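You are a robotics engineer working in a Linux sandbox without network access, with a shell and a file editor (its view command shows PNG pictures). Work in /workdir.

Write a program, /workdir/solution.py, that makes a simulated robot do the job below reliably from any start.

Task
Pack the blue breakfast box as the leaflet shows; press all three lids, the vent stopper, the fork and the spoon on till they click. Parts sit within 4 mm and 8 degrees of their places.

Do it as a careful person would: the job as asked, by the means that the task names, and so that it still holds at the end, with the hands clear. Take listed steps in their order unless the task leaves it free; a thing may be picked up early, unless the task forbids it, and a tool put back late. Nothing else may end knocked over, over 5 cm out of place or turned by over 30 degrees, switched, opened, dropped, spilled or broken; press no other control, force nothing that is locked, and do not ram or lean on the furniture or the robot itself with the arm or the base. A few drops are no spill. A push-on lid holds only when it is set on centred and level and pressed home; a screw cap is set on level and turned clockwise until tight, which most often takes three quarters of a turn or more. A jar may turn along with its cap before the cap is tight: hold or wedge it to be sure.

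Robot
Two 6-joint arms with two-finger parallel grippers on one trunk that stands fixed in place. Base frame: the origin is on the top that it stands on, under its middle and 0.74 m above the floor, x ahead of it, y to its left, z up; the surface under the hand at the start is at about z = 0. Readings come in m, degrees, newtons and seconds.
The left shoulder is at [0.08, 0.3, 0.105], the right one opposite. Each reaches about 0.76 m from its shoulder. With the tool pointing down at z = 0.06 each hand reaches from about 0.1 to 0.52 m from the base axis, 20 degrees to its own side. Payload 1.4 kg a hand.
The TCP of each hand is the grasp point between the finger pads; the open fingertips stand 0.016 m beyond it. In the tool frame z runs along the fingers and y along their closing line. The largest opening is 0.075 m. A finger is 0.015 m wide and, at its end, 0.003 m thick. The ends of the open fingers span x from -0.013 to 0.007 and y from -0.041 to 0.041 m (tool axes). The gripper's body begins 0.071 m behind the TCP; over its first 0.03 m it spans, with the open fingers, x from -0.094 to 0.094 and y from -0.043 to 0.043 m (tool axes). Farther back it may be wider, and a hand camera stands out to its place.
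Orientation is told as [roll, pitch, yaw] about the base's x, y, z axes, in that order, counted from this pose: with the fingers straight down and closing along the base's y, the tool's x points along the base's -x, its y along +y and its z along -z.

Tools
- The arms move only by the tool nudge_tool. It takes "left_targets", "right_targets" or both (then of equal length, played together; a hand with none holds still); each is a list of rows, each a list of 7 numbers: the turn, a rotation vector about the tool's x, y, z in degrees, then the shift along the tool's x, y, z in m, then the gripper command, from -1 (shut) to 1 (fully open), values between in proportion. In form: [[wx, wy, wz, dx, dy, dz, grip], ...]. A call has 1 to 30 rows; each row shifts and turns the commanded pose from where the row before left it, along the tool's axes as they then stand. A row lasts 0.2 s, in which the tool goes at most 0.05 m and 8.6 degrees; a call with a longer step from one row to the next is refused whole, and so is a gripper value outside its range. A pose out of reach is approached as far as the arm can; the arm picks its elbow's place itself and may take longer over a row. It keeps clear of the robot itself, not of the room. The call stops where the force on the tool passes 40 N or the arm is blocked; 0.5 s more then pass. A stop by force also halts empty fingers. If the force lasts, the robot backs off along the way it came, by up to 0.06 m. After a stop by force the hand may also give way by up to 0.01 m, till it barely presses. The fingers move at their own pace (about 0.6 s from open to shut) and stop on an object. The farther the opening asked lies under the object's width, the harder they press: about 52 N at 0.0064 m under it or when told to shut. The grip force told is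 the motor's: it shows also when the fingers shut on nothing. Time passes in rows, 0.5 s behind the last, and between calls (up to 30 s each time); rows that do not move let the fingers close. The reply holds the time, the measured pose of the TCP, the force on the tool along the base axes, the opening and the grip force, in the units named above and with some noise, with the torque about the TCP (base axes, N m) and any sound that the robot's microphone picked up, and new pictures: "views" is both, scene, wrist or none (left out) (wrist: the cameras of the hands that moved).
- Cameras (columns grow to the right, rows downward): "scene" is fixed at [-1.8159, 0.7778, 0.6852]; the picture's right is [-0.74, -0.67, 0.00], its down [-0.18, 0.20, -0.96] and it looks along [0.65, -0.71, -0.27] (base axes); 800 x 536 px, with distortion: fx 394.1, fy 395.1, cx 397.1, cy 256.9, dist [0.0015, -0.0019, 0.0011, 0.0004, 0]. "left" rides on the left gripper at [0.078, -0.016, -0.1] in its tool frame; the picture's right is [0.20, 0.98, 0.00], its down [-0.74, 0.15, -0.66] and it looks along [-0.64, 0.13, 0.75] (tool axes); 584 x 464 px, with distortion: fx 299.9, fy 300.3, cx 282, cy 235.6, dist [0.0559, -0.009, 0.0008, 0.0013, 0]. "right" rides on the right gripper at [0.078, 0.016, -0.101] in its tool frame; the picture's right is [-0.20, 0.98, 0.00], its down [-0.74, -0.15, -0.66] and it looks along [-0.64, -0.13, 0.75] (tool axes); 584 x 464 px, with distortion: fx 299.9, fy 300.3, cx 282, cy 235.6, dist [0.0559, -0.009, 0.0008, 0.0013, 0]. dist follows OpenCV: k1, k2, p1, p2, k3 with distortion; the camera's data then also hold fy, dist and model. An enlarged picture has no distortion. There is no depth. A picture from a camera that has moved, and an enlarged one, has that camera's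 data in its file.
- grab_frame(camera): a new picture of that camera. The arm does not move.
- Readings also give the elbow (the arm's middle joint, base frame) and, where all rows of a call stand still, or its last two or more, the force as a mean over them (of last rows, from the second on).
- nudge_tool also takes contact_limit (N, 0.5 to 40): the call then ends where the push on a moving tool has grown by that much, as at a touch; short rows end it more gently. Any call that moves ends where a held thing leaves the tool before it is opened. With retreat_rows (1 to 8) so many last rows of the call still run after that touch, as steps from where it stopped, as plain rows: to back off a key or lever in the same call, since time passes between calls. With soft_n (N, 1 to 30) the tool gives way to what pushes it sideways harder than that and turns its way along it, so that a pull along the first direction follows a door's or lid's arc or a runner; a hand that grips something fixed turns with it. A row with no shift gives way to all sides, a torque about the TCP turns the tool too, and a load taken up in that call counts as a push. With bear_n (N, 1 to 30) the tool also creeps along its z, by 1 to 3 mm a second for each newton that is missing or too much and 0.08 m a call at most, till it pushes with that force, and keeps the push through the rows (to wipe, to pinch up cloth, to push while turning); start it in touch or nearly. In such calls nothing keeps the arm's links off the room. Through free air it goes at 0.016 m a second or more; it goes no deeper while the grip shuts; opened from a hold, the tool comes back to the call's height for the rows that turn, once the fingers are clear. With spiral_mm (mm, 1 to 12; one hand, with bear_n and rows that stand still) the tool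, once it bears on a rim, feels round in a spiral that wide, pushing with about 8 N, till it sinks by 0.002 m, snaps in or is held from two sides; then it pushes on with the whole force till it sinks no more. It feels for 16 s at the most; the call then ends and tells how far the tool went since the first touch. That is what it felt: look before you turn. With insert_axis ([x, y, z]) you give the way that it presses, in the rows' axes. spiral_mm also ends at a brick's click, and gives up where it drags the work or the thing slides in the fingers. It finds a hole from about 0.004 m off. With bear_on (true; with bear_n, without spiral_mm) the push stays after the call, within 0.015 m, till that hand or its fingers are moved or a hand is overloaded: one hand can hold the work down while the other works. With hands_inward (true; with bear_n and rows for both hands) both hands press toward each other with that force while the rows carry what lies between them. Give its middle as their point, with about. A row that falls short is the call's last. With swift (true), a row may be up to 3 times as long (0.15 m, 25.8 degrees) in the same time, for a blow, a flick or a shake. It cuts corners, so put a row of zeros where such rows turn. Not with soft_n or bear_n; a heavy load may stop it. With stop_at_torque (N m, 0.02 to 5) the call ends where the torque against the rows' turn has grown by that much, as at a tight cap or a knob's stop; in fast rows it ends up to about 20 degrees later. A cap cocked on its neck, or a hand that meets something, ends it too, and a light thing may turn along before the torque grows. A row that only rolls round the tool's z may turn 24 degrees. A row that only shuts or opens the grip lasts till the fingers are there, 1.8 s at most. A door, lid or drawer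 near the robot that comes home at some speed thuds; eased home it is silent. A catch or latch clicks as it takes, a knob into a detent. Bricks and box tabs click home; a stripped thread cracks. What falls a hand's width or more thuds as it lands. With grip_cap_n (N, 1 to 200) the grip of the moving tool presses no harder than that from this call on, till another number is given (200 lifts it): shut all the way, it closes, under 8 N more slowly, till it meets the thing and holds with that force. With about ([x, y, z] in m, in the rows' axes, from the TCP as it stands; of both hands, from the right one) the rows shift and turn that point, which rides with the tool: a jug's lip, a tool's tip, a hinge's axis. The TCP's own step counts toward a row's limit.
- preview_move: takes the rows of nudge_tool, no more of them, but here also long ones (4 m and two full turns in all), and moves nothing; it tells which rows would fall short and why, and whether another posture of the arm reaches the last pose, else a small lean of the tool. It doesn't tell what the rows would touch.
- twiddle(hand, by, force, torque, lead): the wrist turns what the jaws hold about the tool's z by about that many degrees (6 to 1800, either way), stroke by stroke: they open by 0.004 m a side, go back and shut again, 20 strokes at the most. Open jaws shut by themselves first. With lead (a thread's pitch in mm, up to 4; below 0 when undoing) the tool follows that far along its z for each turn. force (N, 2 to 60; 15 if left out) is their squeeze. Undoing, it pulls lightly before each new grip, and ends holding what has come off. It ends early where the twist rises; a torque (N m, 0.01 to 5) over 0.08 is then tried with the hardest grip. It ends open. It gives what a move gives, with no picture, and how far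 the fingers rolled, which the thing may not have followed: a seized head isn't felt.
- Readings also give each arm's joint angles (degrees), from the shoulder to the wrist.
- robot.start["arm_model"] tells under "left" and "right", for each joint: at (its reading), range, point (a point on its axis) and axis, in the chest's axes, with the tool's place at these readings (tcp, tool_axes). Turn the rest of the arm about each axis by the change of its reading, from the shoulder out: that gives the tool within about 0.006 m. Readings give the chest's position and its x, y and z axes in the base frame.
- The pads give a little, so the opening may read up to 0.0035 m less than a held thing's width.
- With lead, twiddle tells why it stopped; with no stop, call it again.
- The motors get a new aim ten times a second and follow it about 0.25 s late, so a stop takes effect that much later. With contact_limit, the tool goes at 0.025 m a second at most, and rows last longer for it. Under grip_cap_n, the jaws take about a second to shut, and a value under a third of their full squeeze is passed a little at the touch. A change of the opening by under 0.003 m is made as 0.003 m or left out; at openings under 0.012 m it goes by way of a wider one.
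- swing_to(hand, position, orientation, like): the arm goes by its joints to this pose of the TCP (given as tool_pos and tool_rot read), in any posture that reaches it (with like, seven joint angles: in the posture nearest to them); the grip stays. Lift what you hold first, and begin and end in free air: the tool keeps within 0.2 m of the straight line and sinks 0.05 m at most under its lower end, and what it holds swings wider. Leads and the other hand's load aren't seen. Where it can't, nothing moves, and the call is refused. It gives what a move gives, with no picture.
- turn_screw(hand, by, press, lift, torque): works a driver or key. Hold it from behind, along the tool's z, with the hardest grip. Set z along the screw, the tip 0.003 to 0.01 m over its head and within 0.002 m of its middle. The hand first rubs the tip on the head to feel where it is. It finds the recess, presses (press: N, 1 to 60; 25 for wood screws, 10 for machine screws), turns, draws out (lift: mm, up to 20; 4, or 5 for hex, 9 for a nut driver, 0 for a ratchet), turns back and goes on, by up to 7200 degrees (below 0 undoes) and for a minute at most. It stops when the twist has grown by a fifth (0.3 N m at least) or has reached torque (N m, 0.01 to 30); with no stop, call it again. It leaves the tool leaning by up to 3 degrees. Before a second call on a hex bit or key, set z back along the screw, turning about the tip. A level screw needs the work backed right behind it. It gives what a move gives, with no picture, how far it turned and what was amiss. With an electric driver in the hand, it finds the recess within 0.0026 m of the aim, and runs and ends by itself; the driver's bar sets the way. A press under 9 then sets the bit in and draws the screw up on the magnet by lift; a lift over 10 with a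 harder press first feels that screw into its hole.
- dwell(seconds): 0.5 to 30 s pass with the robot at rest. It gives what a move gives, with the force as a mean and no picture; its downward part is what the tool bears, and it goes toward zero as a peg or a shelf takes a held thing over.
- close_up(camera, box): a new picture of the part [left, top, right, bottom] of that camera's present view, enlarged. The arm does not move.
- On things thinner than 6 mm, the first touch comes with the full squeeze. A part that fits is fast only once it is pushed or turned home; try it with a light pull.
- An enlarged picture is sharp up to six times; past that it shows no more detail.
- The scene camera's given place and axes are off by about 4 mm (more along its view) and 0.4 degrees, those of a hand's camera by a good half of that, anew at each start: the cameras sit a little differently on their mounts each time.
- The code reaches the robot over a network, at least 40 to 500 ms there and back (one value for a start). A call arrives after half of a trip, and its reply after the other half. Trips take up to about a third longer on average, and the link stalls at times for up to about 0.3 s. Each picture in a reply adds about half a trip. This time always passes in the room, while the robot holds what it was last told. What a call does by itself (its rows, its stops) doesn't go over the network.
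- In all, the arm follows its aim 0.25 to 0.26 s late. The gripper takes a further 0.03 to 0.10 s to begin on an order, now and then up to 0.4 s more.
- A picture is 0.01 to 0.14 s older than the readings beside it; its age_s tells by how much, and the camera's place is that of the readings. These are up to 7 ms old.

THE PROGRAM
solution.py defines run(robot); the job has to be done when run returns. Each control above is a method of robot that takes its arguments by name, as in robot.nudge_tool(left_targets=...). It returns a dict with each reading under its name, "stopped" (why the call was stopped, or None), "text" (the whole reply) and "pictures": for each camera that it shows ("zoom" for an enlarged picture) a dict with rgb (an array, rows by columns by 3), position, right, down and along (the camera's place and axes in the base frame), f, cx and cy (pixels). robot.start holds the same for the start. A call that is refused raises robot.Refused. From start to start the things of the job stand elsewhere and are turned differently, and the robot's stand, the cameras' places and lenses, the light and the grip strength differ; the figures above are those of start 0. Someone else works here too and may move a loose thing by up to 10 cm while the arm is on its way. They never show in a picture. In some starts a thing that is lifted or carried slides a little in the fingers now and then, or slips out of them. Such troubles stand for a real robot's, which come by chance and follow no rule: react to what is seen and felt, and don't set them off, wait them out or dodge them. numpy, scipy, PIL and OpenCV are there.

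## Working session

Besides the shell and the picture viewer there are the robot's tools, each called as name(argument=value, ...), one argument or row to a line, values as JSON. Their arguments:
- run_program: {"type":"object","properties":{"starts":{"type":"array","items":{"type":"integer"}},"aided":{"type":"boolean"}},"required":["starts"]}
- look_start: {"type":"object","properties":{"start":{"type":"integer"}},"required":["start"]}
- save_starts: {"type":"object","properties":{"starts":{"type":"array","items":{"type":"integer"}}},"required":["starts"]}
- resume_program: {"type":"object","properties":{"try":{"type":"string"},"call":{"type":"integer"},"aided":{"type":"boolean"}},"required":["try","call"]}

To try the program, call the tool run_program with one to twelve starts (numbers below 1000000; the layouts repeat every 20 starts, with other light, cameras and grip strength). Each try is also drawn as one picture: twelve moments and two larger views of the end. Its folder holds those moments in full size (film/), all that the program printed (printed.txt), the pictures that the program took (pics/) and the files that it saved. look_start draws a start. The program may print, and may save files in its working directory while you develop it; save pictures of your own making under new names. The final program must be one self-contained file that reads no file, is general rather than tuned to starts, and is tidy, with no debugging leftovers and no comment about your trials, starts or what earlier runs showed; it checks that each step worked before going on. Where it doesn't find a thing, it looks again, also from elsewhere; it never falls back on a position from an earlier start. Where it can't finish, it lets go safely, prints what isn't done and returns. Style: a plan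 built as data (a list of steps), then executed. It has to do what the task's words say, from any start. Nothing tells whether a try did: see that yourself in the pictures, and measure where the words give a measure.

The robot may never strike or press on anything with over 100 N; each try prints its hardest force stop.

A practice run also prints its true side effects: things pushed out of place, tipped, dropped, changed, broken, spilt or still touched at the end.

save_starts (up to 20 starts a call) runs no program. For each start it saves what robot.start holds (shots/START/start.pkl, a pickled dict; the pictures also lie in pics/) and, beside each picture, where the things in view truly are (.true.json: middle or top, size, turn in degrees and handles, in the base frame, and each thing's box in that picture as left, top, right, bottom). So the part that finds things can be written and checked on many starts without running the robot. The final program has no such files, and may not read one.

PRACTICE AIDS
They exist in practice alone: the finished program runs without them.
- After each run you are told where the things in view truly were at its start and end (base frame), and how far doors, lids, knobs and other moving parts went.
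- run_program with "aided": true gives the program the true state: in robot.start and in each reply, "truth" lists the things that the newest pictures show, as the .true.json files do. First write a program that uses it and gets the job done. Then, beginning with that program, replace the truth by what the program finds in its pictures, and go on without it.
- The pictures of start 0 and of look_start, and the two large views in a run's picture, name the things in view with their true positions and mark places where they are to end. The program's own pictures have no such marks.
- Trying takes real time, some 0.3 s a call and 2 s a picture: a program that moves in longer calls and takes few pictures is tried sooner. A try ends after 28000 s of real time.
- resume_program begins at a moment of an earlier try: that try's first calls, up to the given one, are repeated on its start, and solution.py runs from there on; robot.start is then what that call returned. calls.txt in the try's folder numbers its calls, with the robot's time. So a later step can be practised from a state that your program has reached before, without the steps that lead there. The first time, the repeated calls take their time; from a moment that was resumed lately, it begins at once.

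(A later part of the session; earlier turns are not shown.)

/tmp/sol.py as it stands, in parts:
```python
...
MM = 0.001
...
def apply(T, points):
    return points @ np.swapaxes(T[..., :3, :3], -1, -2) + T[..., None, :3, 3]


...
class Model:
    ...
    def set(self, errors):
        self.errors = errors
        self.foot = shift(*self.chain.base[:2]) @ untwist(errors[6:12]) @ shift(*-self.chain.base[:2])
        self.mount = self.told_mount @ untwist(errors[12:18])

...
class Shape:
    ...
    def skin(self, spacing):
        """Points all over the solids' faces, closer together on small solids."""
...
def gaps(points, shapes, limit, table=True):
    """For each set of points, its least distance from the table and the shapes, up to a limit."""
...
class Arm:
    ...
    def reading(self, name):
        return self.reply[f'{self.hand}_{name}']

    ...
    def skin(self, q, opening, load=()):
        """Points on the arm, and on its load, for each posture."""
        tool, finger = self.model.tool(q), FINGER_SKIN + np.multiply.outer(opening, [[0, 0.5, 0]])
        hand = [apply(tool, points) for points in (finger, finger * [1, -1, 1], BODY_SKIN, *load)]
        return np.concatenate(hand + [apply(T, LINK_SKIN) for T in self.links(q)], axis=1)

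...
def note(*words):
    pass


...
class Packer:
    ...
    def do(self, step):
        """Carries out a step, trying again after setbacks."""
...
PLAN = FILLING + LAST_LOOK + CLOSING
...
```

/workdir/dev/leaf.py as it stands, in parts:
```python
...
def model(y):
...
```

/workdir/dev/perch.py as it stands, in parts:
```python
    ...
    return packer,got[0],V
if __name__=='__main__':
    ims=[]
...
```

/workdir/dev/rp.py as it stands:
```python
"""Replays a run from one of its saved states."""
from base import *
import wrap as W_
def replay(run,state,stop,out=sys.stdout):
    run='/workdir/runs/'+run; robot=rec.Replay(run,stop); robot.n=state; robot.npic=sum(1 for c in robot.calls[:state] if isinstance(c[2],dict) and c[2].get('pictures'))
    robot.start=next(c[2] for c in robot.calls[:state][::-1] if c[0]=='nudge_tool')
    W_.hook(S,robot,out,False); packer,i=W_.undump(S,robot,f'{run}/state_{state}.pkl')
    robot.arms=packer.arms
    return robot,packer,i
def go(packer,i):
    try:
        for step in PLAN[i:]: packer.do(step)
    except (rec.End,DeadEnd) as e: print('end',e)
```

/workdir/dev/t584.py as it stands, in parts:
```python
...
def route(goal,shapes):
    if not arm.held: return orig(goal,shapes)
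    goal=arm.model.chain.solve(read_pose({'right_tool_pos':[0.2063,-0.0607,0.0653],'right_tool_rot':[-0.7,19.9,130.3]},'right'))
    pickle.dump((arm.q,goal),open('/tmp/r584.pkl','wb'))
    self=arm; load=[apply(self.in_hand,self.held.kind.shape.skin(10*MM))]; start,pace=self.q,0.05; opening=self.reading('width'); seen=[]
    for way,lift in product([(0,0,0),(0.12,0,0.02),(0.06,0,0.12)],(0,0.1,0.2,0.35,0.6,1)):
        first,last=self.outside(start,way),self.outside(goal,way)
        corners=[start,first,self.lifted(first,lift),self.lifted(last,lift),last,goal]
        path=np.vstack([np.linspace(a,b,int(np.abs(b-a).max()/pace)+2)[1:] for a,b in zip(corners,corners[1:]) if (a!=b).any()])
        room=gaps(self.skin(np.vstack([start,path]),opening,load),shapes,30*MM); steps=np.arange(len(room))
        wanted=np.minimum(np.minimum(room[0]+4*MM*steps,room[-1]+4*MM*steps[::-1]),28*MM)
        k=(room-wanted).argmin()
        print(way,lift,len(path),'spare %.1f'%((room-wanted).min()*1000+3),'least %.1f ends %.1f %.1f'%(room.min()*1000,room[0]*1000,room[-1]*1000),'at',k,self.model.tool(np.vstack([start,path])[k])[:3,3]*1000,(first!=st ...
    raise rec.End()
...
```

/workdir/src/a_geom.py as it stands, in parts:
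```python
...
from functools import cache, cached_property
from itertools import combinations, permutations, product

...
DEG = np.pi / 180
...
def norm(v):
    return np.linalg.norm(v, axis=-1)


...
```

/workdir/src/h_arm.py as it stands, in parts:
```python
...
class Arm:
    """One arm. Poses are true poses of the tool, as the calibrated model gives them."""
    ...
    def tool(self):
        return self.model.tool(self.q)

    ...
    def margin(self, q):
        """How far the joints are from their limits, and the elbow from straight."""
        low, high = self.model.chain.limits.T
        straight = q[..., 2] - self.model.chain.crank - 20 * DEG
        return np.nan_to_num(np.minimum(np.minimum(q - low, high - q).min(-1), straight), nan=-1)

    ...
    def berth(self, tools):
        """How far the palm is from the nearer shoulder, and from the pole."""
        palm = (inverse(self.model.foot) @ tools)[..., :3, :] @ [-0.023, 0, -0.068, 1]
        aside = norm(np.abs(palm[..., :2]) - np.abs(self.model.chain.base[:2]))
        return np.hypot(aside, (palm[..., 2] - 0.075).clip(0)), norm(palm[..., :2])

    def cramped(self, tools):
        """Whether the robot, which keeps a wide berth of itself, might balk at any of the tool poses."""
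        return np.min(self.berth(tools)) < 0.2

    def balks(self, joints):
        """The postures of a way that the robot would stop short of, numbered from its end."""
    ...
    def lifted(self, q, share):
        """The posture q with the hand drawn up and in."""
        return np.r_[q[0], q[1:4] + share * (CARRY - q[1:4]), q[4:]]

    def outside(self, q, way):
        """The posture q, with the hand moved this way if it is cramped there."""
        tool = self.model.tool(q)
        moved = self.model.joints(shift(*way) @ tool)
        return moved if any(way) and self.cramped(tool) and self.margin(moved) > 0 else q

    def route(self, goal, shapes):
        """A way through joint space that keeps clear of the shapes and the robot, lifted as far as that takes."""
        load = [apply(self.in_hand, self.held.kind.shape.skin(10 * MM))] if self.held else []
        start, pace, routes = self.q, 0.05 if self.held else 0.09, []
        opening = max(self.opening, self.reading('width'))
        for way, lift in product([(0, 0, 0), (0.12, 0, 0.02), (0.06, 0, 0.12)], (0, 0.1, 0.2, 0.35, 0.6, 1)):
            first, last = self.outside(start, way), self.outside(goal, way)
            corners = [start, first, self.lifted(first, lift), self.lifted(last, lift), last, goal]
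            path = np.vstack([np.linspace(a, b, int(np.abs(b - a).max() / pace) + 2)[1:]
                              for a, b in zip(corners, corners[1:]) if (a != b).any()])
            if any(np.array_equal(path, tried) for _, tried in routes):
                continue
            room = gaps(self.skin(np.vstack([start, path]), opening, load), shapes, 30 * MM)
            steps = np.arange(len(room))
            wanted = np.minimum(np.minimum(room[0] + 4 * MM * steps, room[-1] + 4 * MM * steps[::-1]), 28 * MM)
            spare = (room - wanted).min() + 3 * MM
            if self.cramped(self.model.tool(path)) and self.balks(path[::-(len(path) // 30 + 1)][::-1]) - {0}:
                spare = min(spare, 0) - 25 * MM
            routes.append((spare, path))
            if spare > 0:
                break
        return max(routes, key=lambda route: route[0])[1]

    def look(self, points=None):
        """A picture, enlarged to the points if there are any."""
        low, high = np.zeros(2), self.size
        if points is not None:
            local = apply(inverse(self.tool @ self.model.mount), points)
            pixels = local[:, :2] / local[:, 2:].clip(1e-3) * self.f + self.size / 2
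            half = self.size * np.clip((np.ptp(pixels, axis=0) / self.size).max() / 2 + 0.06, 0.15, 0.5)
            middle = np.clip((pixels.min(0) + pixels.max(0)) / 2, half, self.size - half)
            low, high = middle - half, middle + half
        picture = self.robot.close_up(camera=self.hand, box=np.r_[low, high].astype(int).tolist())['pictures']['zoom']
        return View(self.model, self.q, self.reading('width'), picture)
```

```bash
cd /workdir; cat > dev/hard.py <<'EOF'
"""Collects the routes for which no clear way was found."""
from rp import *
import io,re,os
from multiprocessing import Pool
def cases():
    out=[]
    for f in sorted(glob.glob('/workdir/runs/15[678]_start*/log.txt')):
        run=f.split('/')[-2]; last=None; n=0; states=sorted(int(s.split('_')[-1][:-4]) for s in glob.glob(f[:-7]+'state_*'))
        for l in open(f):
            m=re.match(r'#(\d+)/\d+ allows (\w+ \[.*?\])',l)
            if not m: last=None; continue
            n=n+1 if m[2]==last else 1; last=m[2]
            if n==5: out.append((run,max(s for s in states if s<int(m[1])-4),int(m[1])+20))
    best={}
    for run,s,stop in out: best[run,s]=stop
    return [(r,s,stop) for (r,s),stop in best.items()]
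def work(c):
    run,state,stop=c; found=[]
    robot,packer,i=replay(run,state,stop,io.StringIO())
    for arm in packer.arms:
        def route(goal,shapes,arm=arm,orig=arm.route):
            n=robot.n; start=arm.q; path=orig(goal,shapes)
            load=[apply(arm.in_hand,arm.held.kind.shape.skin(10*MM))] if arm.held else []
            opening=max(arm.opening,arm.reading('width'))
            room=gaps(arm.skin(np.vstack([start,path]),opening,load),shapes,30*MM); steps=np.arange(len(room))
            wanted=np.minimum(np.minimum(room[0]+4*MM*steps,room[-1]+4*MM*steps[::-1]),28*MM); spare=(room-wanted).min()+3*MM
            if spare<=0 or robot.n-n>=5:
                print(run,n,arm.hand,arm.held and arm.held.name,'previews',robot.n-n,'spare %.1f least %.1f ends %.1f %.1f'%(spare*1000,room.min()*1000,room[0]*1000,room[-1]*1000),flush=True)
            return path
        arm.route=route
    try:
        for step in PLAN[i:]: packer.do(step)
    except Exception as e: pass
if __name__=='__main__':
    C=cases(); print(len(C),C,flush=True)
    with Pool(2) as p: p.map(work,C[-16:],1)
EOF
time timeout 280 ./py hard.py; cat dev/rec.py | sed -n '/class Replay/,$p'
```

```text
46 [('156_start534', 178, 204), ('156_start534', 553, 591), ('156_start535', 472, 509), ('156_start536', 140, 176), ('156_start536', 399, 470), ('156_start537', 164, 229), ('156_start537', 352, 391), ('156_start538', 140, 182), ('156_start539', 140, 207), ('156_start539', 447, 477), ('156_start540', 142, 168), ('156_start541', 136, 260), ('156_start541', 482, 512), ('156_start542', 354, 393), ('156_start543', 146, 220), ('156_start543', 237, 273), ('156_start544', 167, 313), ('157_start538', 161, 202), ('157_start546', 398, 458), ('157_start547', 203, 250), ('157_start547', 452, 491), ('157_start547',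 504, 577), ('157_start548', 178, 219), ('157_start548', 231, 284), ('157_start549', 117, 188), ('157_start550', 138, 195), ('157_start550', 208, 245), ('157_start552', 162, 215), ('157_start554', 505, 543), ('157_start555', 483, 520), ('157_start556', 141, 177), ('158_start556', 142, 178), ('158_start557', 144, 171), ('158_start557', 330, 369), ('158_start558', 142, 184), ('158_start559', 404, 435), ('158_start560', 142, 168), ('158_start561', 135, 260), ('158_start561', 475, 505), ('158_start562', 312, 355), ('158_start563', 145, 208), ('158_start564', 163, 432), ('158_start566', 453, 523), ('158_start567', 174, 266), ('158_start567', 422, 461), ('158_start567', 475, 548)]
158_start556 153 right green pot previews 8 spare 3.0 least 7.8 ends 7.8 15.0
157_start556 152 right green pot previews 8 spare 3.0 least 9.8 ends 9.8 15.0
158_start557 146 right None previews 6 spare -39.6 least -14.6 ends 30.0 6.1
158_start557 344 right second sandwich previews 6 spare -17.2 least 7.8 ends 23.5 15.0
158_start558 143 right None previews 6 spare -17.1 least 7.9 ends 30.0 30.0
158_start558 159 right green pot previews 5 spare -3.6 least 15.0 ends 30.0 15.0
158_start559 410 right None previews 7 spare 5.0 least 30.0 ends 30.0 30.0
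158_start560 143 right None previews 6 spare -13.0 least 12.0 ends 30.0 30.0
158_start561 480 right None previews 5 spare 2.9 least 27.9 ends 30.0 30.0
158_start562 330 right second sandwich previews 12 spare -12.6 least 11.3 ends 18.9 15.0
158_start561 206 left None previews 7 spare 3.0 least 26.2 ends 26.2 30.0
158_start561 235 right green pot previews 12 spare -2.0 least 15.0 ends 30.0 15.0
158_start563 183 left green pot previews 5 spare 5.0 least 30.0 ends 30.0 30.0
158_start566 460 left None previews 7 spare 3.4 least 28.4 ends 30.0 28.4
158_start566 471 left None previews 18 spare -0.9 least 6.9 ends 28.5 6.9
158_start566 498 left stopper previews 6 spare -1.0 least 3.5 ends 3.5 30.0
158_start564 313 left None previews 12 spare -2.3 least -0.9 ends 0.4 30.0
158_start564 388 right red pot lid previews 13 spare 3.0 least 23.8 ends 23.8 29.5
158_start564 407 right None previews 12 spare -1.5 least 20.8 ends 29.2 20.8
158_start567 427 right None previews 7 spare 0.1 least 23.7 ends 30.0 23.7
158_start567 187 right None previews 6 spare -1.6 least 9.5 ends 30.0 10.0
158_start567 202 right red pot lid previews 12 spare -18.9 least 6.1 ends 11.2 20.0
158_start567 436 right None previews 6 spare -1.0 least 23.4 ends 23.4 30.0
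158_start567 220 right None previews 12 spare -4.7 least 16.6 ends 20.3 21.4
158_start567 241 right red pot lid previews 12 spare -3.9 least 16.2 ends 19.7 16.2
158_start567 485 left None previews 18 spare -19.0 least 6.0 ends 30.0 30.0
158_start567 523 left None previews 7 spare 4.3 least 29.3 ends 30.0 30.0
class Replay:
    class Refused(Exception): pass
    def __init__(s,run,stop=None):
        s.start,s.calls=load(run); s.n=0; s.npic=0; s.stop=stop; s.truth=None; s.arms=[]
    def __getattr__(s,name):
        def call(**k):
            if s.n>=len(s.calls) or (s.stop and s.n>=s.stop): raise End()
            if name=='nudge_tool' and s.calls[s.n][0]!=name: return withrgb(dict(next(c[2] for c in s.calls[:s.n][::-1] if c[0]==name),stopped=None))
            while name=='close_up' and s.calls[s.n][0]=='nudge_tool':
                for a in s.arms: a.reply=s.calls[s.n][2]
                s.n+=1
            if name=='nudge_tool':
                for a in s.arms: a.reply=s.calls[s.n][2]
            nm,kk,r=s.calls[s.n]; s.n+=1
            if nm!=name: raise End(f'call {s.n}: {name} but recorded {nm}')
            if isinstance(r,str): raise s.Refused(r)
            if r.get('pictures'): s.npic+=1; s.truth=r.get('truth')
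            return withrgb(r)
        return callProcess ForkPoolWorker-1:
Traceback (most recent call last):
  File "/workdir/dev/hard.py", line 32, in work
    for step in PLAN[i:]: packer.do(step)
                          ~~~~~~~~~^^^^^^
  File "/workdir/dev/wrap.py", line 59, in saved
    return do(packer,step)
  File "/tmp/sol.py", line 2099, in do
    refused = not carry.relay and not self.put(carry, step)
                                      ~~~~~~~~^^^^^^^^^^^^^
  File "/tmp/sol.py", line 1989, in put
    self.let_go(arm, clear + 10 * MM)
    ~~~~~~~~~~~^^^^^^^^^^^^^^^^^^^^^^
  File "/tmp/sol.py", line 1866, in let_go
    arm.rise(rise)
    ~~~~~~~~^^^^^^
  File "/tmp/sol.py", line 1315, in rise
    self.plumb(self.above(self.tool, max(height, 1 * MM)), step)
    ~~~~~~~~~~^^^^^^^^^^^^^^^^^^^^^^^^^^^^^^^^^^^^^^^^^^^^^^^^^^
  File "/tmp/sol.py", line 1307, in plumb
    return self.follow(self.model.joints(np.array([shift(*z * way) @ T for z in heights])), **options)
           ~~~~~~~~~~~^^^^^^^^^^^^^^^^^^^^^^^^^^^^^^^^^^^^^^^^^^^^^^^^^^^^^^^^^^^^^^^^^^^^^^^^^^^^^^^^
  File "/tmp/sol.py", line 1272, in follow
    return self.send(self.model.chain.forward(joints), **options)
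           ~~~~~~~~~^^^^^^^^^^^^^^^^^^^^^^^^^^^^^^^^^^^^^^^^^^^^^
  File "/workdir/dev/wrap.py", line 51, in logged
    r=send(arm,rows,**o); R=arm.reply; extra={k:v for k,v in R.items() if k not in('text','pictures','stopped','t','truth','stops so far') and not k.startswith(('left_','right_','chest','stopped in')) and 'joints allow' not in k and 'head pan' not in k}
  File "/tmp/sol.py", line 1257, in send
    self.reply = self.robot.nudge_tool(**{self.hand + '_targets': rows[i:i + 30]}, **options)
                 ~~~~~~~~~~~~~~~~~~~~~^^^^^^^^^^^^^^^^^^^^^^^^^^^^^^^^^^^^^^^^^^^^^^^^^^^^^^^
  File "/workdir/dev/rec.py", line 37, in call
    if s.n>=len(s.calls) or (s.stop and s.n>=s.stop): raise End()
                                                      ^^^^^^^^^^^
rec.End
Process ForkPoolWorker-2:
Traceback (most recent call last):
  File "/workdir/dev/hard.py", line 32, in work
    for step in PLAN[i:]: packer.do(step)
                          ~~~~~~~~~^^^^^^
  File "/workdir/dev/wrap.py", line 59, in saved
    return do(packer,step)
  File "/tmp/sol.py", line 2099, in do
    refused = not carry.relay and not self.put(carry, step)
                                      ~~~~~~~~^^^^^^^^^^^^^
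  File "/tmp/sol.py", line 1989, in put
    self.let_go(arm, clear + 10 * MM)
    ~~~~~~~~~~~^^^^^^^^^^^^^^^^^^^^^^
  File "/tmp/sol.py", line 1866, in let_go
    arm.rise(rise)
    ~~~~~~~~^^^^^^
  File "/tmp/sol.py", line 1315, in rise
    self.plumb(self.above(self.tool, max(height, 1 * MM)), step)
    ~~~~~~~~~~^^^^^^^^^^^^^^^^^^^^^^^^^^^^^^^^^^^^^^^^^^^^^^^^^^
  File "/tmp/sol.py", line 1307, in plumb
    return self.follow(self.model.joints(np.array([shift(*z * way) @ T for z in heights])), **options)
           ~~~~~~~~~~~^^^^^^^^^^^^^^^^^^^^^^^^^^^^^^^^^^^^^^^^^^^^^^^^^^^^^^^^^^^^^^^^^^^^^^^^^^^^^^^^
  File "/tmp/sol.py", line 1272, in follow
    return self.send(self.model.chain.forward(joints), **options)
           ~~~~~~~~~^^^^^^^^^^^^^^^^^^^^^^^^^^^^^^^^^^^^^^^^^^^^^
  File "/workdir/dev/wrap.py", line 51, in logged
    r=send(arm,rows,**o); R=arm.reply; extra={k:v for k,v in R.items() if k not in('text','pictures','stopped','t','truth','stops so far') and not k.startswith(('left_','right_','chest','stopped in')) and 'joints allow' not in k and 'head pan' not in k}
  File "/tmp/sol.py", line 1257, in send
    self.reply = self.robot.nudge_tool(**{self.hand + '_targets': rows[i:i + 30]}, **options)
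                 ~~~~~~~~~~~~~~~~~~~~~^^^^^^^^^^^^^^^^^^^^^^^^^^^^^^^^^^^^^^^^^^^^^^^^^^^^^^^
  File "/workdir/dev/rec.py", line 37, in call
    if s.n>=len(s.calls) or (s.stop and s.n>=s.stop): raise End()
                                                      ^^^^^^^^^^^
rec.End
Process ForkPoolWorker-4:
Traceback (most recent call last):
  File "/workdir/dev/hard.py", line 32, in work
    for step in PLAN[i:]: packer.do(step)
                          ~~~~~~~~~^^^^^^
  File "/workdir/dev/wrap.py", line 59, in saved
    return do(packer,step)
  File "/tmp/sol.py", line 2078, in do
    if self.in_place(step, failed):
       ~~~~~~~~~~~~~^^^^^^^^^^^^^^
  File "/tmp/sol.py", line 2049, in in_place
    seat = self.inspect(thing)
  File "/tmp/sol.py", line 2007, in inspect
    self.park(self.other(arm))
    ~~~~~~~~~^^^^^^^^^^^^^^^^^
  File "/tmp/sol.py", line 1705, in park
    self.travel(arm, PARK * MIRROR[arm.hand], alone=False)
    ~~~~~~~~~~~^^^^^^^^^^^^^^^^^^^^^^^^^^^^^^^^^^^^^^^^^^^
  File "/tmp/sol.py", line 1696, in travel
    stopped = arm.follow(arm.route(q, self.obstacles(arm)))
  File "/tmp/sol.py", line 1272, in follow
    return self.send(self.model.chain.forward(joints), **options)
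           ~~~~~~~~~^^^^^^^^^^^^^^^^^^^^^^^^^^^^^^^^^^^^^^^^^^^^^
  File "/workdir/dev/wrap.py", line 51, in logged
    r=send(arm,rows,**o); R=arm.reply; extra={k:v for k,v in R.items() if k not in('text','pictures','stopped','t','truth','stops so far') and not k.startswith(('left_','right_','chest','stopped in')) and 'joints allow' not in k and 'head pan' not in k}
  File "/tmp/sol.py", line 1257, in send
    self.reply = self.robot.nudge_tool(**{self.hand + '_targets': rows[i:i + 30]}, **options)
                 ~~~~~~~~~~~~~~~~~~~~~^^^^^^^^^^^^^^^^^^^^^^^^^^^^^^^^^^^^^^^^^^^^^^^^^^^^^^^
  File "/workdir/dev/rec.py", line 37, in call
    if s.n>=len(s.calls) or (s.stop and s.n>=s.stop): raise End()
                                                      ^^^^^^^^^^^
rec.End
Process ForkPoolWorker-3:
Traceback (most recent call last):
  File "/workdir/dev/hard.py", line 32, in work
    for step in PLAN[i:]: packer.do(step)
                          ~~~~~~~~~^^^^^^
  File "/workdir/dev/wrap.py", line 59, in saved
    return do(packer,step)
  File "/tmp/sol.py", line 2092, in do
    self.pick(carry, thing)
    ~~~~~~~~~^^^^^^^^^^^^^^
  File "/tmp/sol.py", line 1848, in pick
    left = arm.lower(tool, clear - 6 * MM, way=way)
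  File "/tmp/sol.py", line 1324, in lower
    while self.plumb(goal, way=way, contact_limit=15) and self.height_over(goal) > 2 * MM:
          ~~~~~~~~~~^^^^^^^^^^^^^^^^^^^^^^^^^^^^^^^^^
  File "/tmp/sol.py", line 1307, in plumb
    return self.follow(self.model.joints(np.array([shift(*z * way) @ T for z in heights])), **options)
           ~~~~~~~~~~~^^^^^^^^^^^^^^^^^^^^^^^^^^^^^^^^^^^^^^^^^^^^^^^^^^^^^^^^^^^^^^^^^^^^^^^^^^^^^^^^
  File "/tmp/sol.py", line 1272, in follow
    return self.send(self.model.chain.forward(joints), **options)
           ~~~~~~~~~^^^^^^^^^^^^^^^^^^^^^^^^^^^^^^^^^^^^^^^^^^^^^
  File "/workdir/dev/wrap.py", line 51, in logged
    r=send(arm,rows,**o); R=arm.reply; extra={k:v for k,v in R.items() if k not in('text','pictures','stopped','t','truth','stops so far') and not k.startswith(('left_','right_','chest','stopped in')) and 'joints allow' not in k and 'head pan' not in k}
  File "/tmp/sol.py", line 1257, in send
    self.reply = self.robot.nudge_tool(**{self.hand + '_targets': rows[i:i + 30]}, **options)
                 ~~~~~~~~~~~~~~~~~~~~~^^^^^^^^^^^^^^^^^^^^^^^^^^^^^^^^^^^^^^^^^^^^^^^^^^^^^^^
  File "/workdir/dev/rec.py", line 37, in call
    if s.n>=len(s.calls) or (s.stop and s.n>=s.stop): raise End()
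                                                      ^^^^^^^^^^^
rec.End
Process ForkPoolWorker-5:
Traceback (most recent call last):
  File "/workdir/dev/hard.py", line 32, in work
    for step in PLAN[i:]: packer.do(step)
                          ~~~~~~~~~^^^^^^
  File "/workdir/dev/wrap.py", line 59, in saved
    return do(packer,step)
  File "/tmp/sol.py", line 2092, in do
    self.pick(carry, thing)
    ~~~~~~~~~^^^^^^^^^^^^^^
  File "/tmp/sol.py", line 1835, in pick
    self.travel(arm, arm.model.joints(arm.above(tool, max(HOVER * ramp(tool[2, 0], -0.8, -0.4), clear + 15 * MM))))
    ~~~~~~~~~~~^^^^^^^^^^^^^^^^^^^^^^^^^^^^^^^^^^^^^^^^^^^^^^^^^^^^^^^^^^^^^^^^^^^^^^^^^^^^^^^^^^^^^^^^^^^^^^^^^^^^
  File "/tmp/sol.py", line 1696, in travel
    stopped = arm.follow(arm.route(q, self.obstacles(arm)))
  File "/tmp/sol.py", line 1272, in follow
    return self.send(self.model.chain.forward(joints), **options)
           ~~~~~~~~~^^^^^^^^^^^^^^^^^^^^^^^^^^^^^^^^^^^^^^^^^^^^^
  File "/workdir/dev/wrap.py", line 51, in logged
    r=send(arm,rows,**o); R=arm.reply; extra={k:v for k,v in R.items() if k not in('text','pictures','stopped','t','truth','stops so far') and not k.startswith(('left_','right_','chest','stopped in')) and 'joints allow' not in k and 'head pan' not in k}
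  File "/tmp/sol.py", line 1257, in send
    self.reply = self.robot.nudge_tool(**{self.hand + '_targets': rows[i:i + 30]}, **options)
                 ~~~~~~~~~~~~~~~~~~~~~^^^^^^^^^^^^^^^^^^^^^^^^^^^^^^^^^^^^^^^^^^^^^^^^^^^^^^^
  File "/workdir/dev/rec.py", line 37, in call
    if s.n>=len(s.calls) or (s.stop and s.n>=s.stop): raise End()
                                                      ^^^^^^^^^^^
rec.End
Process ForkPoolWorker-7:
< truncated lines 214-429 >
...rkdir/dev/wrap.py", line 51, in logged
    r=send(arm,rows,**o); R=arm.reply; extra={k:v for k,v in R.items() if k not in('text','pictures','stopped','t','truth','stops so far') and not k.startswith(('left_','right_','chest','stopped in')) and 'joints allow' not in k and 'head pan' not in k}
  File "/tmp/sol.py", line 1257, in send
    self.reply = self.robot.nudge_tool(**{self.hand + '_targets': rows[i:i + 30]}, **options)
                 ~~~~~~~~~~~~~~~~~~~~~^^^^^^^^^^^^^^^^^^^^^^^^^^^^^^^^^^^^^^^^^^^^^^^^^^^^^^^
  File "/workdir/dev/rec.py", line 37, in call
    if s.n>=len(s.calls) or (s.stop and s.n>=s.stop): raise End()
                                                      ^^^^^^^^^^^
rec.End
Process ForkPoolWorker-13:
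Traceback (most recent call last):
  File "/workdir/dev/hard.py", line 32, in work
    for step in PLAN[i:]: packer.do(step)
                          ~~~~~~~~~^^^^^^
  File "/workdir/dev/wrap.py", line 59, in saved
    return do(packer,step)
  File "/tmp/sol.py", line 2099, in do
    refused = not carry.relay and not self.put(carry, step)
                                      ~~~~~~~~^^^^^^^^^^^^^
  File "/tmp/sol.py", line 1986, in put
    arm.press()
    ~~~~~~~~~^^
  File "/tmp/sol.py", line 1344, in press
    self.ease()
    ~~~~~~~~~^^
  File "/tmp/sol.py", line 1348, in ease
    self.send([read_pose(self.reply, self.hand)] * 2, touching=True)
    ~~~~~~~~~^^^^^^^^^^^^^^^^^^^^^^^^^^^^^^^^^^^^^^^^^^^^^^^^^^^^^^^
  File "/workdir/dev/wrap.py", line 51, in logged
    r=send(arm,rows,**o); R=arm.reply; extra={k:v for k,v in R.items() if k not in('text','pictures','stopped','t','truth','stops so far') and not k.startswith(('left_','right_','chest','stopped in')) and 'joints allow' not in k and 'head pan' not in k}
  File "/tmp/sol.py", line 1257, in send
    self.reply = self.robot.nudge_tool(**{self.hand + '_targets': rows[i:i + 30]}, **options)
                 ~~~~~~~~~~~~~~~~~~~~~^^^^^^^^^^^^^^^^^^^^^^^^^^^^^^^^^^^^^^^^^^^^^^^^^^^^^^^
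  File "/workdir/dev/rec.py", line 37, in call
    if s.n>=len(s.calls) or (s.stop and s.n>=s.stop): raise End()
                                                      ^^^^^^^^^^^
rec.End
Process ForkPoolWorker-12:
Traceback (most recent call last):
  File "/workdir/dev/hard.py", line 32, in work
    for step in PLAN[i:]: packer.do(step)
                          ~~~~~~~~~^^^^^^
  File "/workdir/dev/wrap.py", line 59, in saved
    return do(packer,step)
  File "/tmp/sol.py", line 2099, in do
    refused = not carry.relay and not self.put(carry, step)
                                      ~~~~~~~~^^^^^^^^^^^^^
  File "/tmp/sol.py", line 1972, in put
    watcher = self.post_watcher(arm, above(meet))
  File "/tmp/sol.py", line 1882, in post_watcher
    self.travel(watcher, q, alone=False)
    ~~~~~~~~~~~^^^^^^^^^^^^^^^^^^^^^^^^^
  File "/tmp/sol.py", line 1696, in travel
    stopped = arm.follow(arm.route(q, self.obstacles(arm)))
  File "/tmp/sol.py", line 1272, in follow
    return self.send(self.model.chain.forward(joints), **options)
           ~~~~~~~~~^^^^^^^^^^^^^^^^^^^^^^^^^^^^^^^^^^^^^^^^^^^^^
  File "/workdir/dev/wrap.py", line 51, in logged
    r=send(arm,rows,**o); R=arm.reply; extra={k:v for k,v in R.items() if k not in('text','pictures','stopped','t','truth','stops so far') and not k.startswith(('left_','right_','chest','stopped in')) and 'joints allow' not in k and 'head pan' not in k}
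  File "/tmp/sol.py", line 1257, in send
    self.reply = self.robot.nudge_tool(**{self.hand + '_targets': rows[i:i + 30]}, **options)
                 ~~~~~~~~~~~~~~~~~~~~~^^^^^^^^^^^^^^^^^^^^^^^^^^^^^^^^^^^^^^^^^^^^^^^^^^^^^^^
  File "/workdir/dev/rec.py", line 37, in call
    if s.n>=len(s.calls) or (s.stop and s.n>=s.stop): raise End()
                                                      ^^^^^^^^^^^
rec.End
Process ForkPoolWorker-15:
Traceback (most recent call last):
  File "/workdir/dev/hard.py", line 32, in work
    for step in PLAN[i:]: packer.do(step)
                          ~~~~~~~~~^^^^^^
  File "/workdir/dev/wrap.py", line 59, in saved
    return do(packer,step)
  File "/tmp/sol.py", line 2099, in do
    refused = not carry.relay and not self.put(carry, step)
                                      ~~~~~~~~^^^^^^^^^^^^^
  File "/tmp/sol.py", line 1980, in put
    arm.lower(above(), meet + 6 * MM, meet + 3 * MM)
    ~~~~~~~~~^^^^^^^^^^^^^^^^^^^^^^^^^^^^^^^^^^^^^^^
  File "/tmp/sol.py", line 1324, in lower
    while self.plumb(goal, way=way, contact_limit=15) and self.height_over(goal) > 2 * MM:
          ~~~~~~~~~~^^^^^^^^^^^^^^^^^^^^^^^^^^^^^^^^^
  File "/tmp/sol.py", line 1307, in plumb
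    return self.follow(self.model.joints(np.array([shift(*z * way) @ T for z in heights])), **options)
           ~~~~~~~~~~~^^^^^^^^^^^^^^^^^^^^^^^^^^^^^^^^^^^^^^^^^^^^^^^^^^^^^^^^^^^^^^^^^^^^^^^^^^^^^^^^
  File "/tmp/sol.py", line 1272, in follow
    return self.send(self.model.chain.forward(joints), **options)
           ~~~~~~~~~^^^^^^^^^^^^^^^^^^^^^^^^^^^^^^^^^^^^^^^^^^^^^
  File "/workdir/dev/wrap.py", line 51, in logged
    r=send(arm,rows,**o); R=arm.reply; extra={k:v for k,v in R.items() if k not in('text','pictures','stopped','t','truth','stops so far') and not k.startswith(('left_','right_','chest','stopped in')) and 'joints allow' not in k and 'head pan' not in k}
  File "/tmp/sol.py", line 1257, in send
    self.reply = self.robot.nudge_tool(**{self.hand + '_targets': rows[i:i + 30]}, **options)
                 ~~~~~~~~~~~~~~~~~~~~~^^^^^^^^^^^^^^^^^^^^^^^^^^^^^^^^^^^^^^^^^^^^^^^^^^^^^^^
  File "/workdir/dev/rec.py", line 37, in call
    if s.n>=len(s.calls) or (s.stop and s.n>=s.stop): raise End()
                                                      ^^^^^^^^^^^
rec.End
Process ForkPoolWorker-14:
Traceback (most recent call last):
  File "/workdir/dev/hard.py", line 32, in work
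    for step in PLAN[i:]: packer.do(step)
                          ~~~~~~~~~^^^^^^
  File "/workdir/dev/wrap.py", line 59, in saved
    return do(packer,step)
  File "/tmp/sol.py", line 2099, in do
    refused = not carry.relay and not self.put(carry, step)
                                      ~~~~~~~~^^^^^^^^^^^^^
  File "/tmp/sol.py", line 1981, in put
    self.line_up(arm, parent, watcher, hidden, False)
    ~~~~~~~~~~~~^^^^^^^^^^^^^^^^^^^^^^^^^^^^^^^^^^^^^
  File "/tmp/sol.py", line 1942, in line_up
    views += filter(None, [watcher and self.watch(watcher, base, thing)])
                                       ~~~~~~~~~~^^^^^^^^^^^^^^^^^^^^^^
  File "/tmp/sol.py", line 1888, in watch
    view = watcher.look(np.vstack([corners(t.kind.shape, t.pose) for t in (mark, *others)]))
  File "/tmp/sol.py", line 1429, in look
    picture = self.robot.close_up(camera=self.hand, box=np.r_[low, high].astype(int).tolist())['pictures']['zoom']
              ~~~~~~~~~~~~~~~~~~~^^^^^^^^^^^^^^^^^^^^^^^^^^^^^^^^^^^^^^^^^^^^^^^^^^^^^^^^^^^^^
  File "/workdir/dev/rec.py", line 37, in call
    if s.n>=len(s.calls) or (s.stop and s.n>=s.stop): raise End()
                                                      ^^^^^^^^^^^
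rec.End
Process ForkPoolWorker-16:
Traceback (most recent call last):
  File "/workdir/dev/hard.py", line 32, in work
    for step in PLAN[i:]: packer.do(step)
                          ~~~~~~~~~^^^^^^
  File "/workdir/dev/wrap.py", line 59, in saved
    return do(packer,step)
  File "/tmp/sol.py", line 2099, in do
    refused = not carry.relay and not self.put(carry, step)
                                      ~~~~~~~~^^^^^^^^^^^^^
  File "/tmp/sol.py", line 1978, in put
    arm.lower(above(meet + 9 * MM), clear - meet - 6 * MM)
    ~~~~~~~~~^^^^^^^^^^^^^^^^^^^^^^^^^^^^^^^^^^^^^^^^^^^^^
  File "/tmp/sol.py", line 1324, in lower
    while self.plumb(goal, way=way, contact_limit=15) and self.height_over(goal) > 2 * MM:
          ~~~~~~~~~~^^^^^^^^^^^^^^^^^^^^^^^^^^^^^^^^^
  File "/tmp/sol.py", line 1307, in plumb
    return self.follow(self.model.joints(np.array([shift(*z * way) @ T for z in heights])), **options)
           ~~~~~~~~~~~^^^^^^^^^^^^^^^^^^^^^^^^^^^^^^^^^^^^^^^^^^^^^^^^^^^^^^^^^^^^^^^^^^^^^^^^^^^^^^^^
  File "/tmp/sol.py", line 1272, in follow
    return self.send(self.model.chain.forward(joints), **options)
           ~~~~~~~~~^^^^^^^^^^^^^^^^^^^^^^^^^^^^^^^^^^^^^^^^^^^^^
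  File "/workdir/dev/wrap.py", line 51, in logged
    r=send(arm,rows,**o); R=arm.reply; extra={k:v for k,v in R.items() if k not in('text','pictures','stopped','t','truth','stops so far') and not k.startswith(('left_','right_','chest','stopped in')) and 'joints allow' not in k and 'head pan' not in k}
  File "/tmp/sol.py", line 1257, in send
    self.reply = self.robot.nudge_tool(**{self.hand + '_targets': rows[i:i + 30]}, **options)
                 ~~~~~~~~~~~~~~~~~~~~~^^^^^^^^^^^^^^^^^^^^^^^^^^^^^^^^^^^^^^^^^^^^^^^^^^^^^^^
  File "/workdir/dev/rec.py", line 37, in call
    if s.n>=len(s.calls) or (s.stop and s.n>=s.stop): raise End()
                                                      ^^^^^^^^^^^
rec.End

real	4m40.008s
user	6m23.467s
sys	0m4.711s
```

```bash
cd /workdir; ./py - <<'EOF'
s=open('/workdir/src/h_arm.py').read()
a=s.index('    def route(self, goal, shapes):'); b=s.index('    def look(self, points=None):')
open('/workdir/dev/old_route.txt','w').write(s[a:b])
new='''    def plain_ways(self, goal):
        """The corners of ways to a posture that lead ever higher, and ever farther out from the robot."""
        start = self.q
        for way, lift in product([(0, 0, 0), (0.12, 0, 0.02), (0.06, 0, 0.12)], (0, 0.1, 0.2, 0.35, 0.6, 1)):
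            first, last = self.outside(start, way), self.outside(goal, way)
            if not any(way) or (first != start).any() or (last != goal).any():
                yield np.array([start, first, self.lifted(first, lift), self.lifted(last, lift), last, goal])

    def trace(self, corners):
        """The postures along a way, after the first."""
        pace = 0.05 if self.held else 0.09
        return np.vstack([np.linspace(a, b, int(np.abs(b - a).max() / pace) + 2)[1:]
                          for a, b in zip(corners, corners[1:]) if (a != b).any()])

    def shortfall(self, corners, shapes, limit):
        """How much room a way lacks in all; unless that is over the limit, the robot is asked about it too."""
        load = [apply(self.in_hand, self.held.kind.shape.skin(10 * MM))] if self.held else []
        path, opening = self.trace(corners), max(self.opening, self.reading('width'))
        room = gaps(self.skin(np.vstack([corners[0], path]), opening, load), shapes, 30 * MM)
        steps = np.arange(len(room))
        wanted = np.minimum(np.minimum(room[0] + 4 * MM * steps, room[-1] + 4 * MM * steps[::-1]), 28 * MM)
        lack = norm((wanted - room - 3 * MM).clip(0))
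        if lack < limit and self.cramped(self.model.tool(path)):
            lack += 40 * MM * bool(self.balks(path[::-(len(path) // 30 + 1)][::-1]) - {0})
        return lack

    def route(self, goal, shapes):
        """A way through joint space that keeps clear of the shapes and the robot.

        If none of the plain ways does, the best of them is bent, a little at a time.
        """
        best, least, chance = None, np.inf, np.random.default_rng(0)

        def bent_ways():
            for _ in range(200 * (least > 5 * MM)):
                corners, i = best.copy(), chance.integers(1, 5)
                some = slice(i, chance.integers(i, 5) + 1)
                corners[some] += chance.normal(0, 6 * DEG, 6)
                if self.margin(corners[some]).min() > 0:
                    yield corners

        for corners in chain(self.plain_ways(goal), bent_ways()):
            lack = self.shortfall(corners, shapes, least - 1 * MM)
            if lack < least - 1 * MM:
                best, least = corners, lack
            if least < 1 * MM:
                break
        note('route', self.hand, least * 1000)
        return self.trace(best)

'''
open('/workdir/src/h_arm.py','w').write(s[:a]+new+s[b:])
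EOF
sed -i 's/^from itertools import combinations, permutations, product/from itertools import chain, combinations, permutations, product/' src/a_geom.py; grep -n "itertools" src/*.py; grep -n "\bchain\b" src/*.py | grep -v "\.chain" | cut -c1-140; grep -n "^def norm" -A3 src/a_geom.py
cat > dev/hard2.py <<'EOF'
from rp import *
import io,textwrap
from multiprocessing import Pool
exec(textwrap.dedent(open('old_route.txt').read()).replace('def route','def old_route'))
def stats(arm,path,shapes):
    load=[apply(arm.in_hand,arm.held.kind.shape.skin(10*MM))] if arm.held else []
    P=np.vstack([arm.q,path]); room=gaps(arm.skin(P,max(arm.opening,arm.reading('width')),load),shapes,30*MM); steps=np.arange(len(room))
    wanted=np.minimum(np.minimum(room[0]+4*MM*steps,room[-1]+4*MM*steps[::-1]),28*MM); T=arm.model.tool(P)
    tilt=np.degrees(np.arccos((T@arm.in_hand)[:,2,2])).max() if arm.held else 0
    return (room-wanted).min()*1000+3,'n%d least %.1f tilt %.0f berth %.0f %.0f'%(len(path),room.min()*1000,tilt,*(b.min()*1000 for b in arm.berth(T)))
def both(run,arm,goal,shapes,path):
    s,t=stats(arm,path,shapes)
    if s<=-3:
        asked=[]; arm.balks=lambda j:asked.append(1) or set(); t0=time.time(); p=Arm.route(arm,goal,shapes); t0=time.time()-t0; del arm.balks
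        s2,t2=stats(arm,p,shapes); print(run[-3:],arm.hand,arm.held and arm.held.name,'| old %.1f %s | new %.1f %s | %d previews %.1fs'%(s,t,s2,t2,len(asked),t0),flush=True)
def work(c):
    run,state,stop=c
    robot,packer,i=replay(run,state,stop,io.StringIO())
    for arm in packer.arms:
        def route(goal,shapes,arm=arm):
            if run.endswith('564') and arm.held:
                g=pickle.load(open('/tmp/r584.pkl','rb'))[1]; arm.balks=lambda j:set(); p=old_route(arm,g,shapes); del arm.balks; both('584',arm,g,shapes,p); raise rec.End()
            path=old_route(arm,goal,shapes); both(run,arm,goal,shapes,path); return path
        arm.route=route
    try:
        for step in PLAN[i:]: packer.do(step)
    except rec.End: pass
if __name__=='__main__':
    C=[('158_start564',163,400),('158_start557',144,153),('158_start557',330,357),('158_start558',142,165),('158_start562',312,343),('158_start567',174,254),('158_start567',475,504),('158_start560',142,150)]
    with Pool(2) as p: p.map(work,C,1)
EOF
time timeout 250 ./py hard2.py 2>&1 | tail -20 | cut -c1-220
```

```text
src/a_geom.py:13:from itertools import chain, combinations, permutations, product
src/a_geom.py:13:from itertools import chain, combinations, permutations, product
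src/h_arm.py:195:        wind_up = chain.wind_up(q, self.in_hand[:3, 3])
src/h_arm.py:197:            if self.snapped or self.send([chain.forward(q + force * wind_up)] * 2, touching=True):
src/h_arm.py:199:            note('press', force, twist(inverse(chain.forward(q)) @ chain.forward(self.q)))
src/h_arm.py:296:        for corners in chain(self.plain_ways(goal), bent_ways()):
89:def norm(v):
90-    return np.linalg.norm(v, axis=-1)
91-
92-
557 right None | old -39.6 n41 least -14.6 tilt 0 berth 168 159 | new -0.1 n44 least 6.1 tilt 0 berth 168 198 | 5 previews 2.3s
557 right second sandwich | old -17.2 n42 least 7.8 tilt 0 berth 203 163 | new 3.0 n62 least 15.0 tilt 43 berth 203 163 | 9 previews 6.6s
558 right None | old -17.1 n32 least 7.9 tilt 0 berth 193 174 | new 2.7 n35 least 27.7 tilt 0 berth 193 188 | 3 previews 0.4s
558 right green pot | old -3.6 n19 least 15.0 tilt 0 berth 193 215 | new -4.1 n23 least 15.0 tilt 1 berth 193 198 | 1 previews 0.4s
584 right red pot lid | old -26.1 n76 least -1.1 tilt 18 berth 188 141 | new 1.0 n84 least 23.8 tilt 64 berth 188 141 | 13 previews 13.4s
562 right second sandwich | old -12.6 n33 least 11.3 tilt 2 berth 324 179 | new 0.7 n42 least 15.0 tilt 16 berth 324 184 | 4 previews 2.1s
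567 left None | old -19.0 n33 least 6.0 tilt 0 berth 296 166 | new 5.0 n37 least 30.0 tilt 0 berth 296 166 | 3 previews 1.1s
560 right None | old -13.0 n25 least 12.0 tilt 0 berth 194 181 | new 1.9 n28 least 26.9 tilt 0 berth 194 194 | 3 previews 0.4s
567 right red pot lid | old -18.9 n22 least 6.1 tilt 0 berth 190 148 | new 1.7 n29 least 11.2 tilt 40 berth 190 148 | 5 previews 2.7s
567 right None | old -4.7 n21 least 16.6 tilt 0 berth 268 165 | new 1.9 n25 least 20.3 tilt 0 berth 268 165 | 5 previews 1.1s
567 right red pot lid | old -3.9 n24 least 16.2 tilt 6 berth 266 139 | new 3.0 n22 least 16.2 tilt 16 berth 266 164 | 3 previews 1.4s
real	1m4.950s
user	1m53.577s
sys	0m1.107s
```

```bash
cd /workdir; cmp solution.py dev/standalone_158.py && echo same; ls; ls src src_bak_158; diff -r src src_bak_158
```

```text
same
__pycache__
dev
lg
mont.py
nl
pics
py
runs
shots
sm
solution.py
src
src_bak_020
src_bak_040
src_bak_079
src_bak_101
src_bak_143
src_bak_144pre
src_bak_150
src_bak_157
src_bak_158
start0
tab.py
v
src:
a_geom.py
b_chain.py
c_shape.py
d_parts.py
d_tint.py
e_view.py
f_calib.py
g_world.py
h_arm.py
i_holds.py
j_skills.py
k_plan.py

src_bak_158:
a_geom.py
b_chain.py
c_shape.py
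d_parts.py
d_tint.py
e_view.py
f_calib.py
g_world.py
h_arm.py
i_holds.py
j_skills.py
k_plan.py
diff -r src/a_geom.py src_bak_158/a_geom.py
13c13
< from itertools import chain, combinations, permutations, product
---
> from itertools import combinations, permutations, product
diff -r src/h_arm.py src_bak_158/h_arm.py
255,257c255,259
<     def plain_ways(self, goal):
<         """The corners of ways to a posture that lead ever higher, and ever farther out from the robot."""
<         start = self.q
---
>     def route(self, goal, shapes):
>         """A way through joint space that keeps clear of the shapes and the robot, lifted as far as that takes."""
>         load = [apply(self.in_hand, self.held.kind.shape.skin(10 * MM))] if self.held else []
>         start, pace, routes = self.q, 0.05 if self.held else 0.09, []
>         opening = max(self.opening, self.reading('width'))
260,300c262,274
<             if not any(way) or (first != start).any() or (last != goal).any():
<                 yield np.array([start, first, self.lifted(first, lift), self.lifted(last, lift), last, goal])
< 
<     def trace(self, corners):
<         """The postures along a way, after the first."""
<         pace = 0.05 if self.held else 0.09
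<         return np.vstack([np.linspace(a, b, int(np.abs(b - a).max() / pace) + 2)[1:]
<                           for a, b in zip(corners, corners[1:]) if (a != b).any()])
< 
<     def shortfall(self, corners, shapes, limit):
<         """How much room a way lacks in all; unless that is over the limit, the robot is asked about it too."""
<         load = [apply(self.in_hand, self.held.kind.shape.skin(10 * MM))] if self.held else []
<         path, opening = self.trace(corners), max(self.opening, self.reading('width'))
<         room = gaps(self.skin(np.vstack([corners[0], path]), opening, load), shapes, 30 * MM)
<         steps = np.arange(len(room))
<         wanted = np.minimum(np.minimum(room[0] + 4 * MM * steps, room[-1] + 4 * MM * steps[::-1]), 28 * MM)
<         lack = norm((wanted - room - 3 * MM).clip(0))
<         if lack < limit and self.cramped(self.model.tool(path)):
<             lack += 40 * MM * bool(self.balks(path[::-(len(path) // 30 + 1)][::-1]) - {0})
<         return lack
< 
<     def route(self, goal, shapes):
<         """A way through joint space that keeps clear of the shapes and the robot.
< 
<         If none of the plain ways does, the best of them is bent, a little at a time.
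<         """
<         best, least, chance = None, np.inf, np.random.default_rng(0)
< 
<         def bent_ways():
<             for _ in range(200 * (least > 5 * MM)):
<                 corners, i = best.copy(), chance.integers(1, 5)
<                 some = slice(i, chance.integers(i, 5) + 1)
<                 corners[some] += chance.normal(0, 6 * DEG, 6)
<                 if self.margin(corners[some]).min() > 0:
<                     yield corners
< 
<         for corners in chain(self.plain_ways(goal), bent_ways()):
<             lack = self.shortfall(corners, shapes, least - 1 * MM)
<             if lack < least - 1 * MM:
<                 best, least = corners, lack
<             if least < 1 * MM:
---
>             corners = [start, first, self.lifted(first, lift), self.lifted(last, lift), last, goal]
>             path = np.vstack([np.linspace(a, b, int(np.abs(b - a).max() / pace) + 2)[1:]
>                               for a, b in zip(corners, corners[1:]) if (a != b).any()])
>             if any(np.array_equal(path, tried) for _, tried in routes):
>                 continue
>             room = gaps(self.skin(np.vstack([start, path]), opening, load), shapes, 30 * MM)
>             steps = np.arange(len(room))
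>             wanted = np.minimum(np.minimum(room[0] + 4 * MM * steps, room[-1] + 4 * MM * steps[::-1]), 28 * MM)
>             spare = (room - wanted).min() + 3 * MM
>             if self.cramped(self.model.tool(path)) and self.balks(path[::-(len(path) // 30 + 1)][::-1]) - {0}:
>                 spare = min(spare, 0) - 25 * MM
>             routes.append((spare, path))
>             if spare > 0:
302,303c276
<         note('route', self.hand, least * 1000)
<         return self.trace(best)
---
>         return max(routes, key=lambda route: route[0])[1]
```

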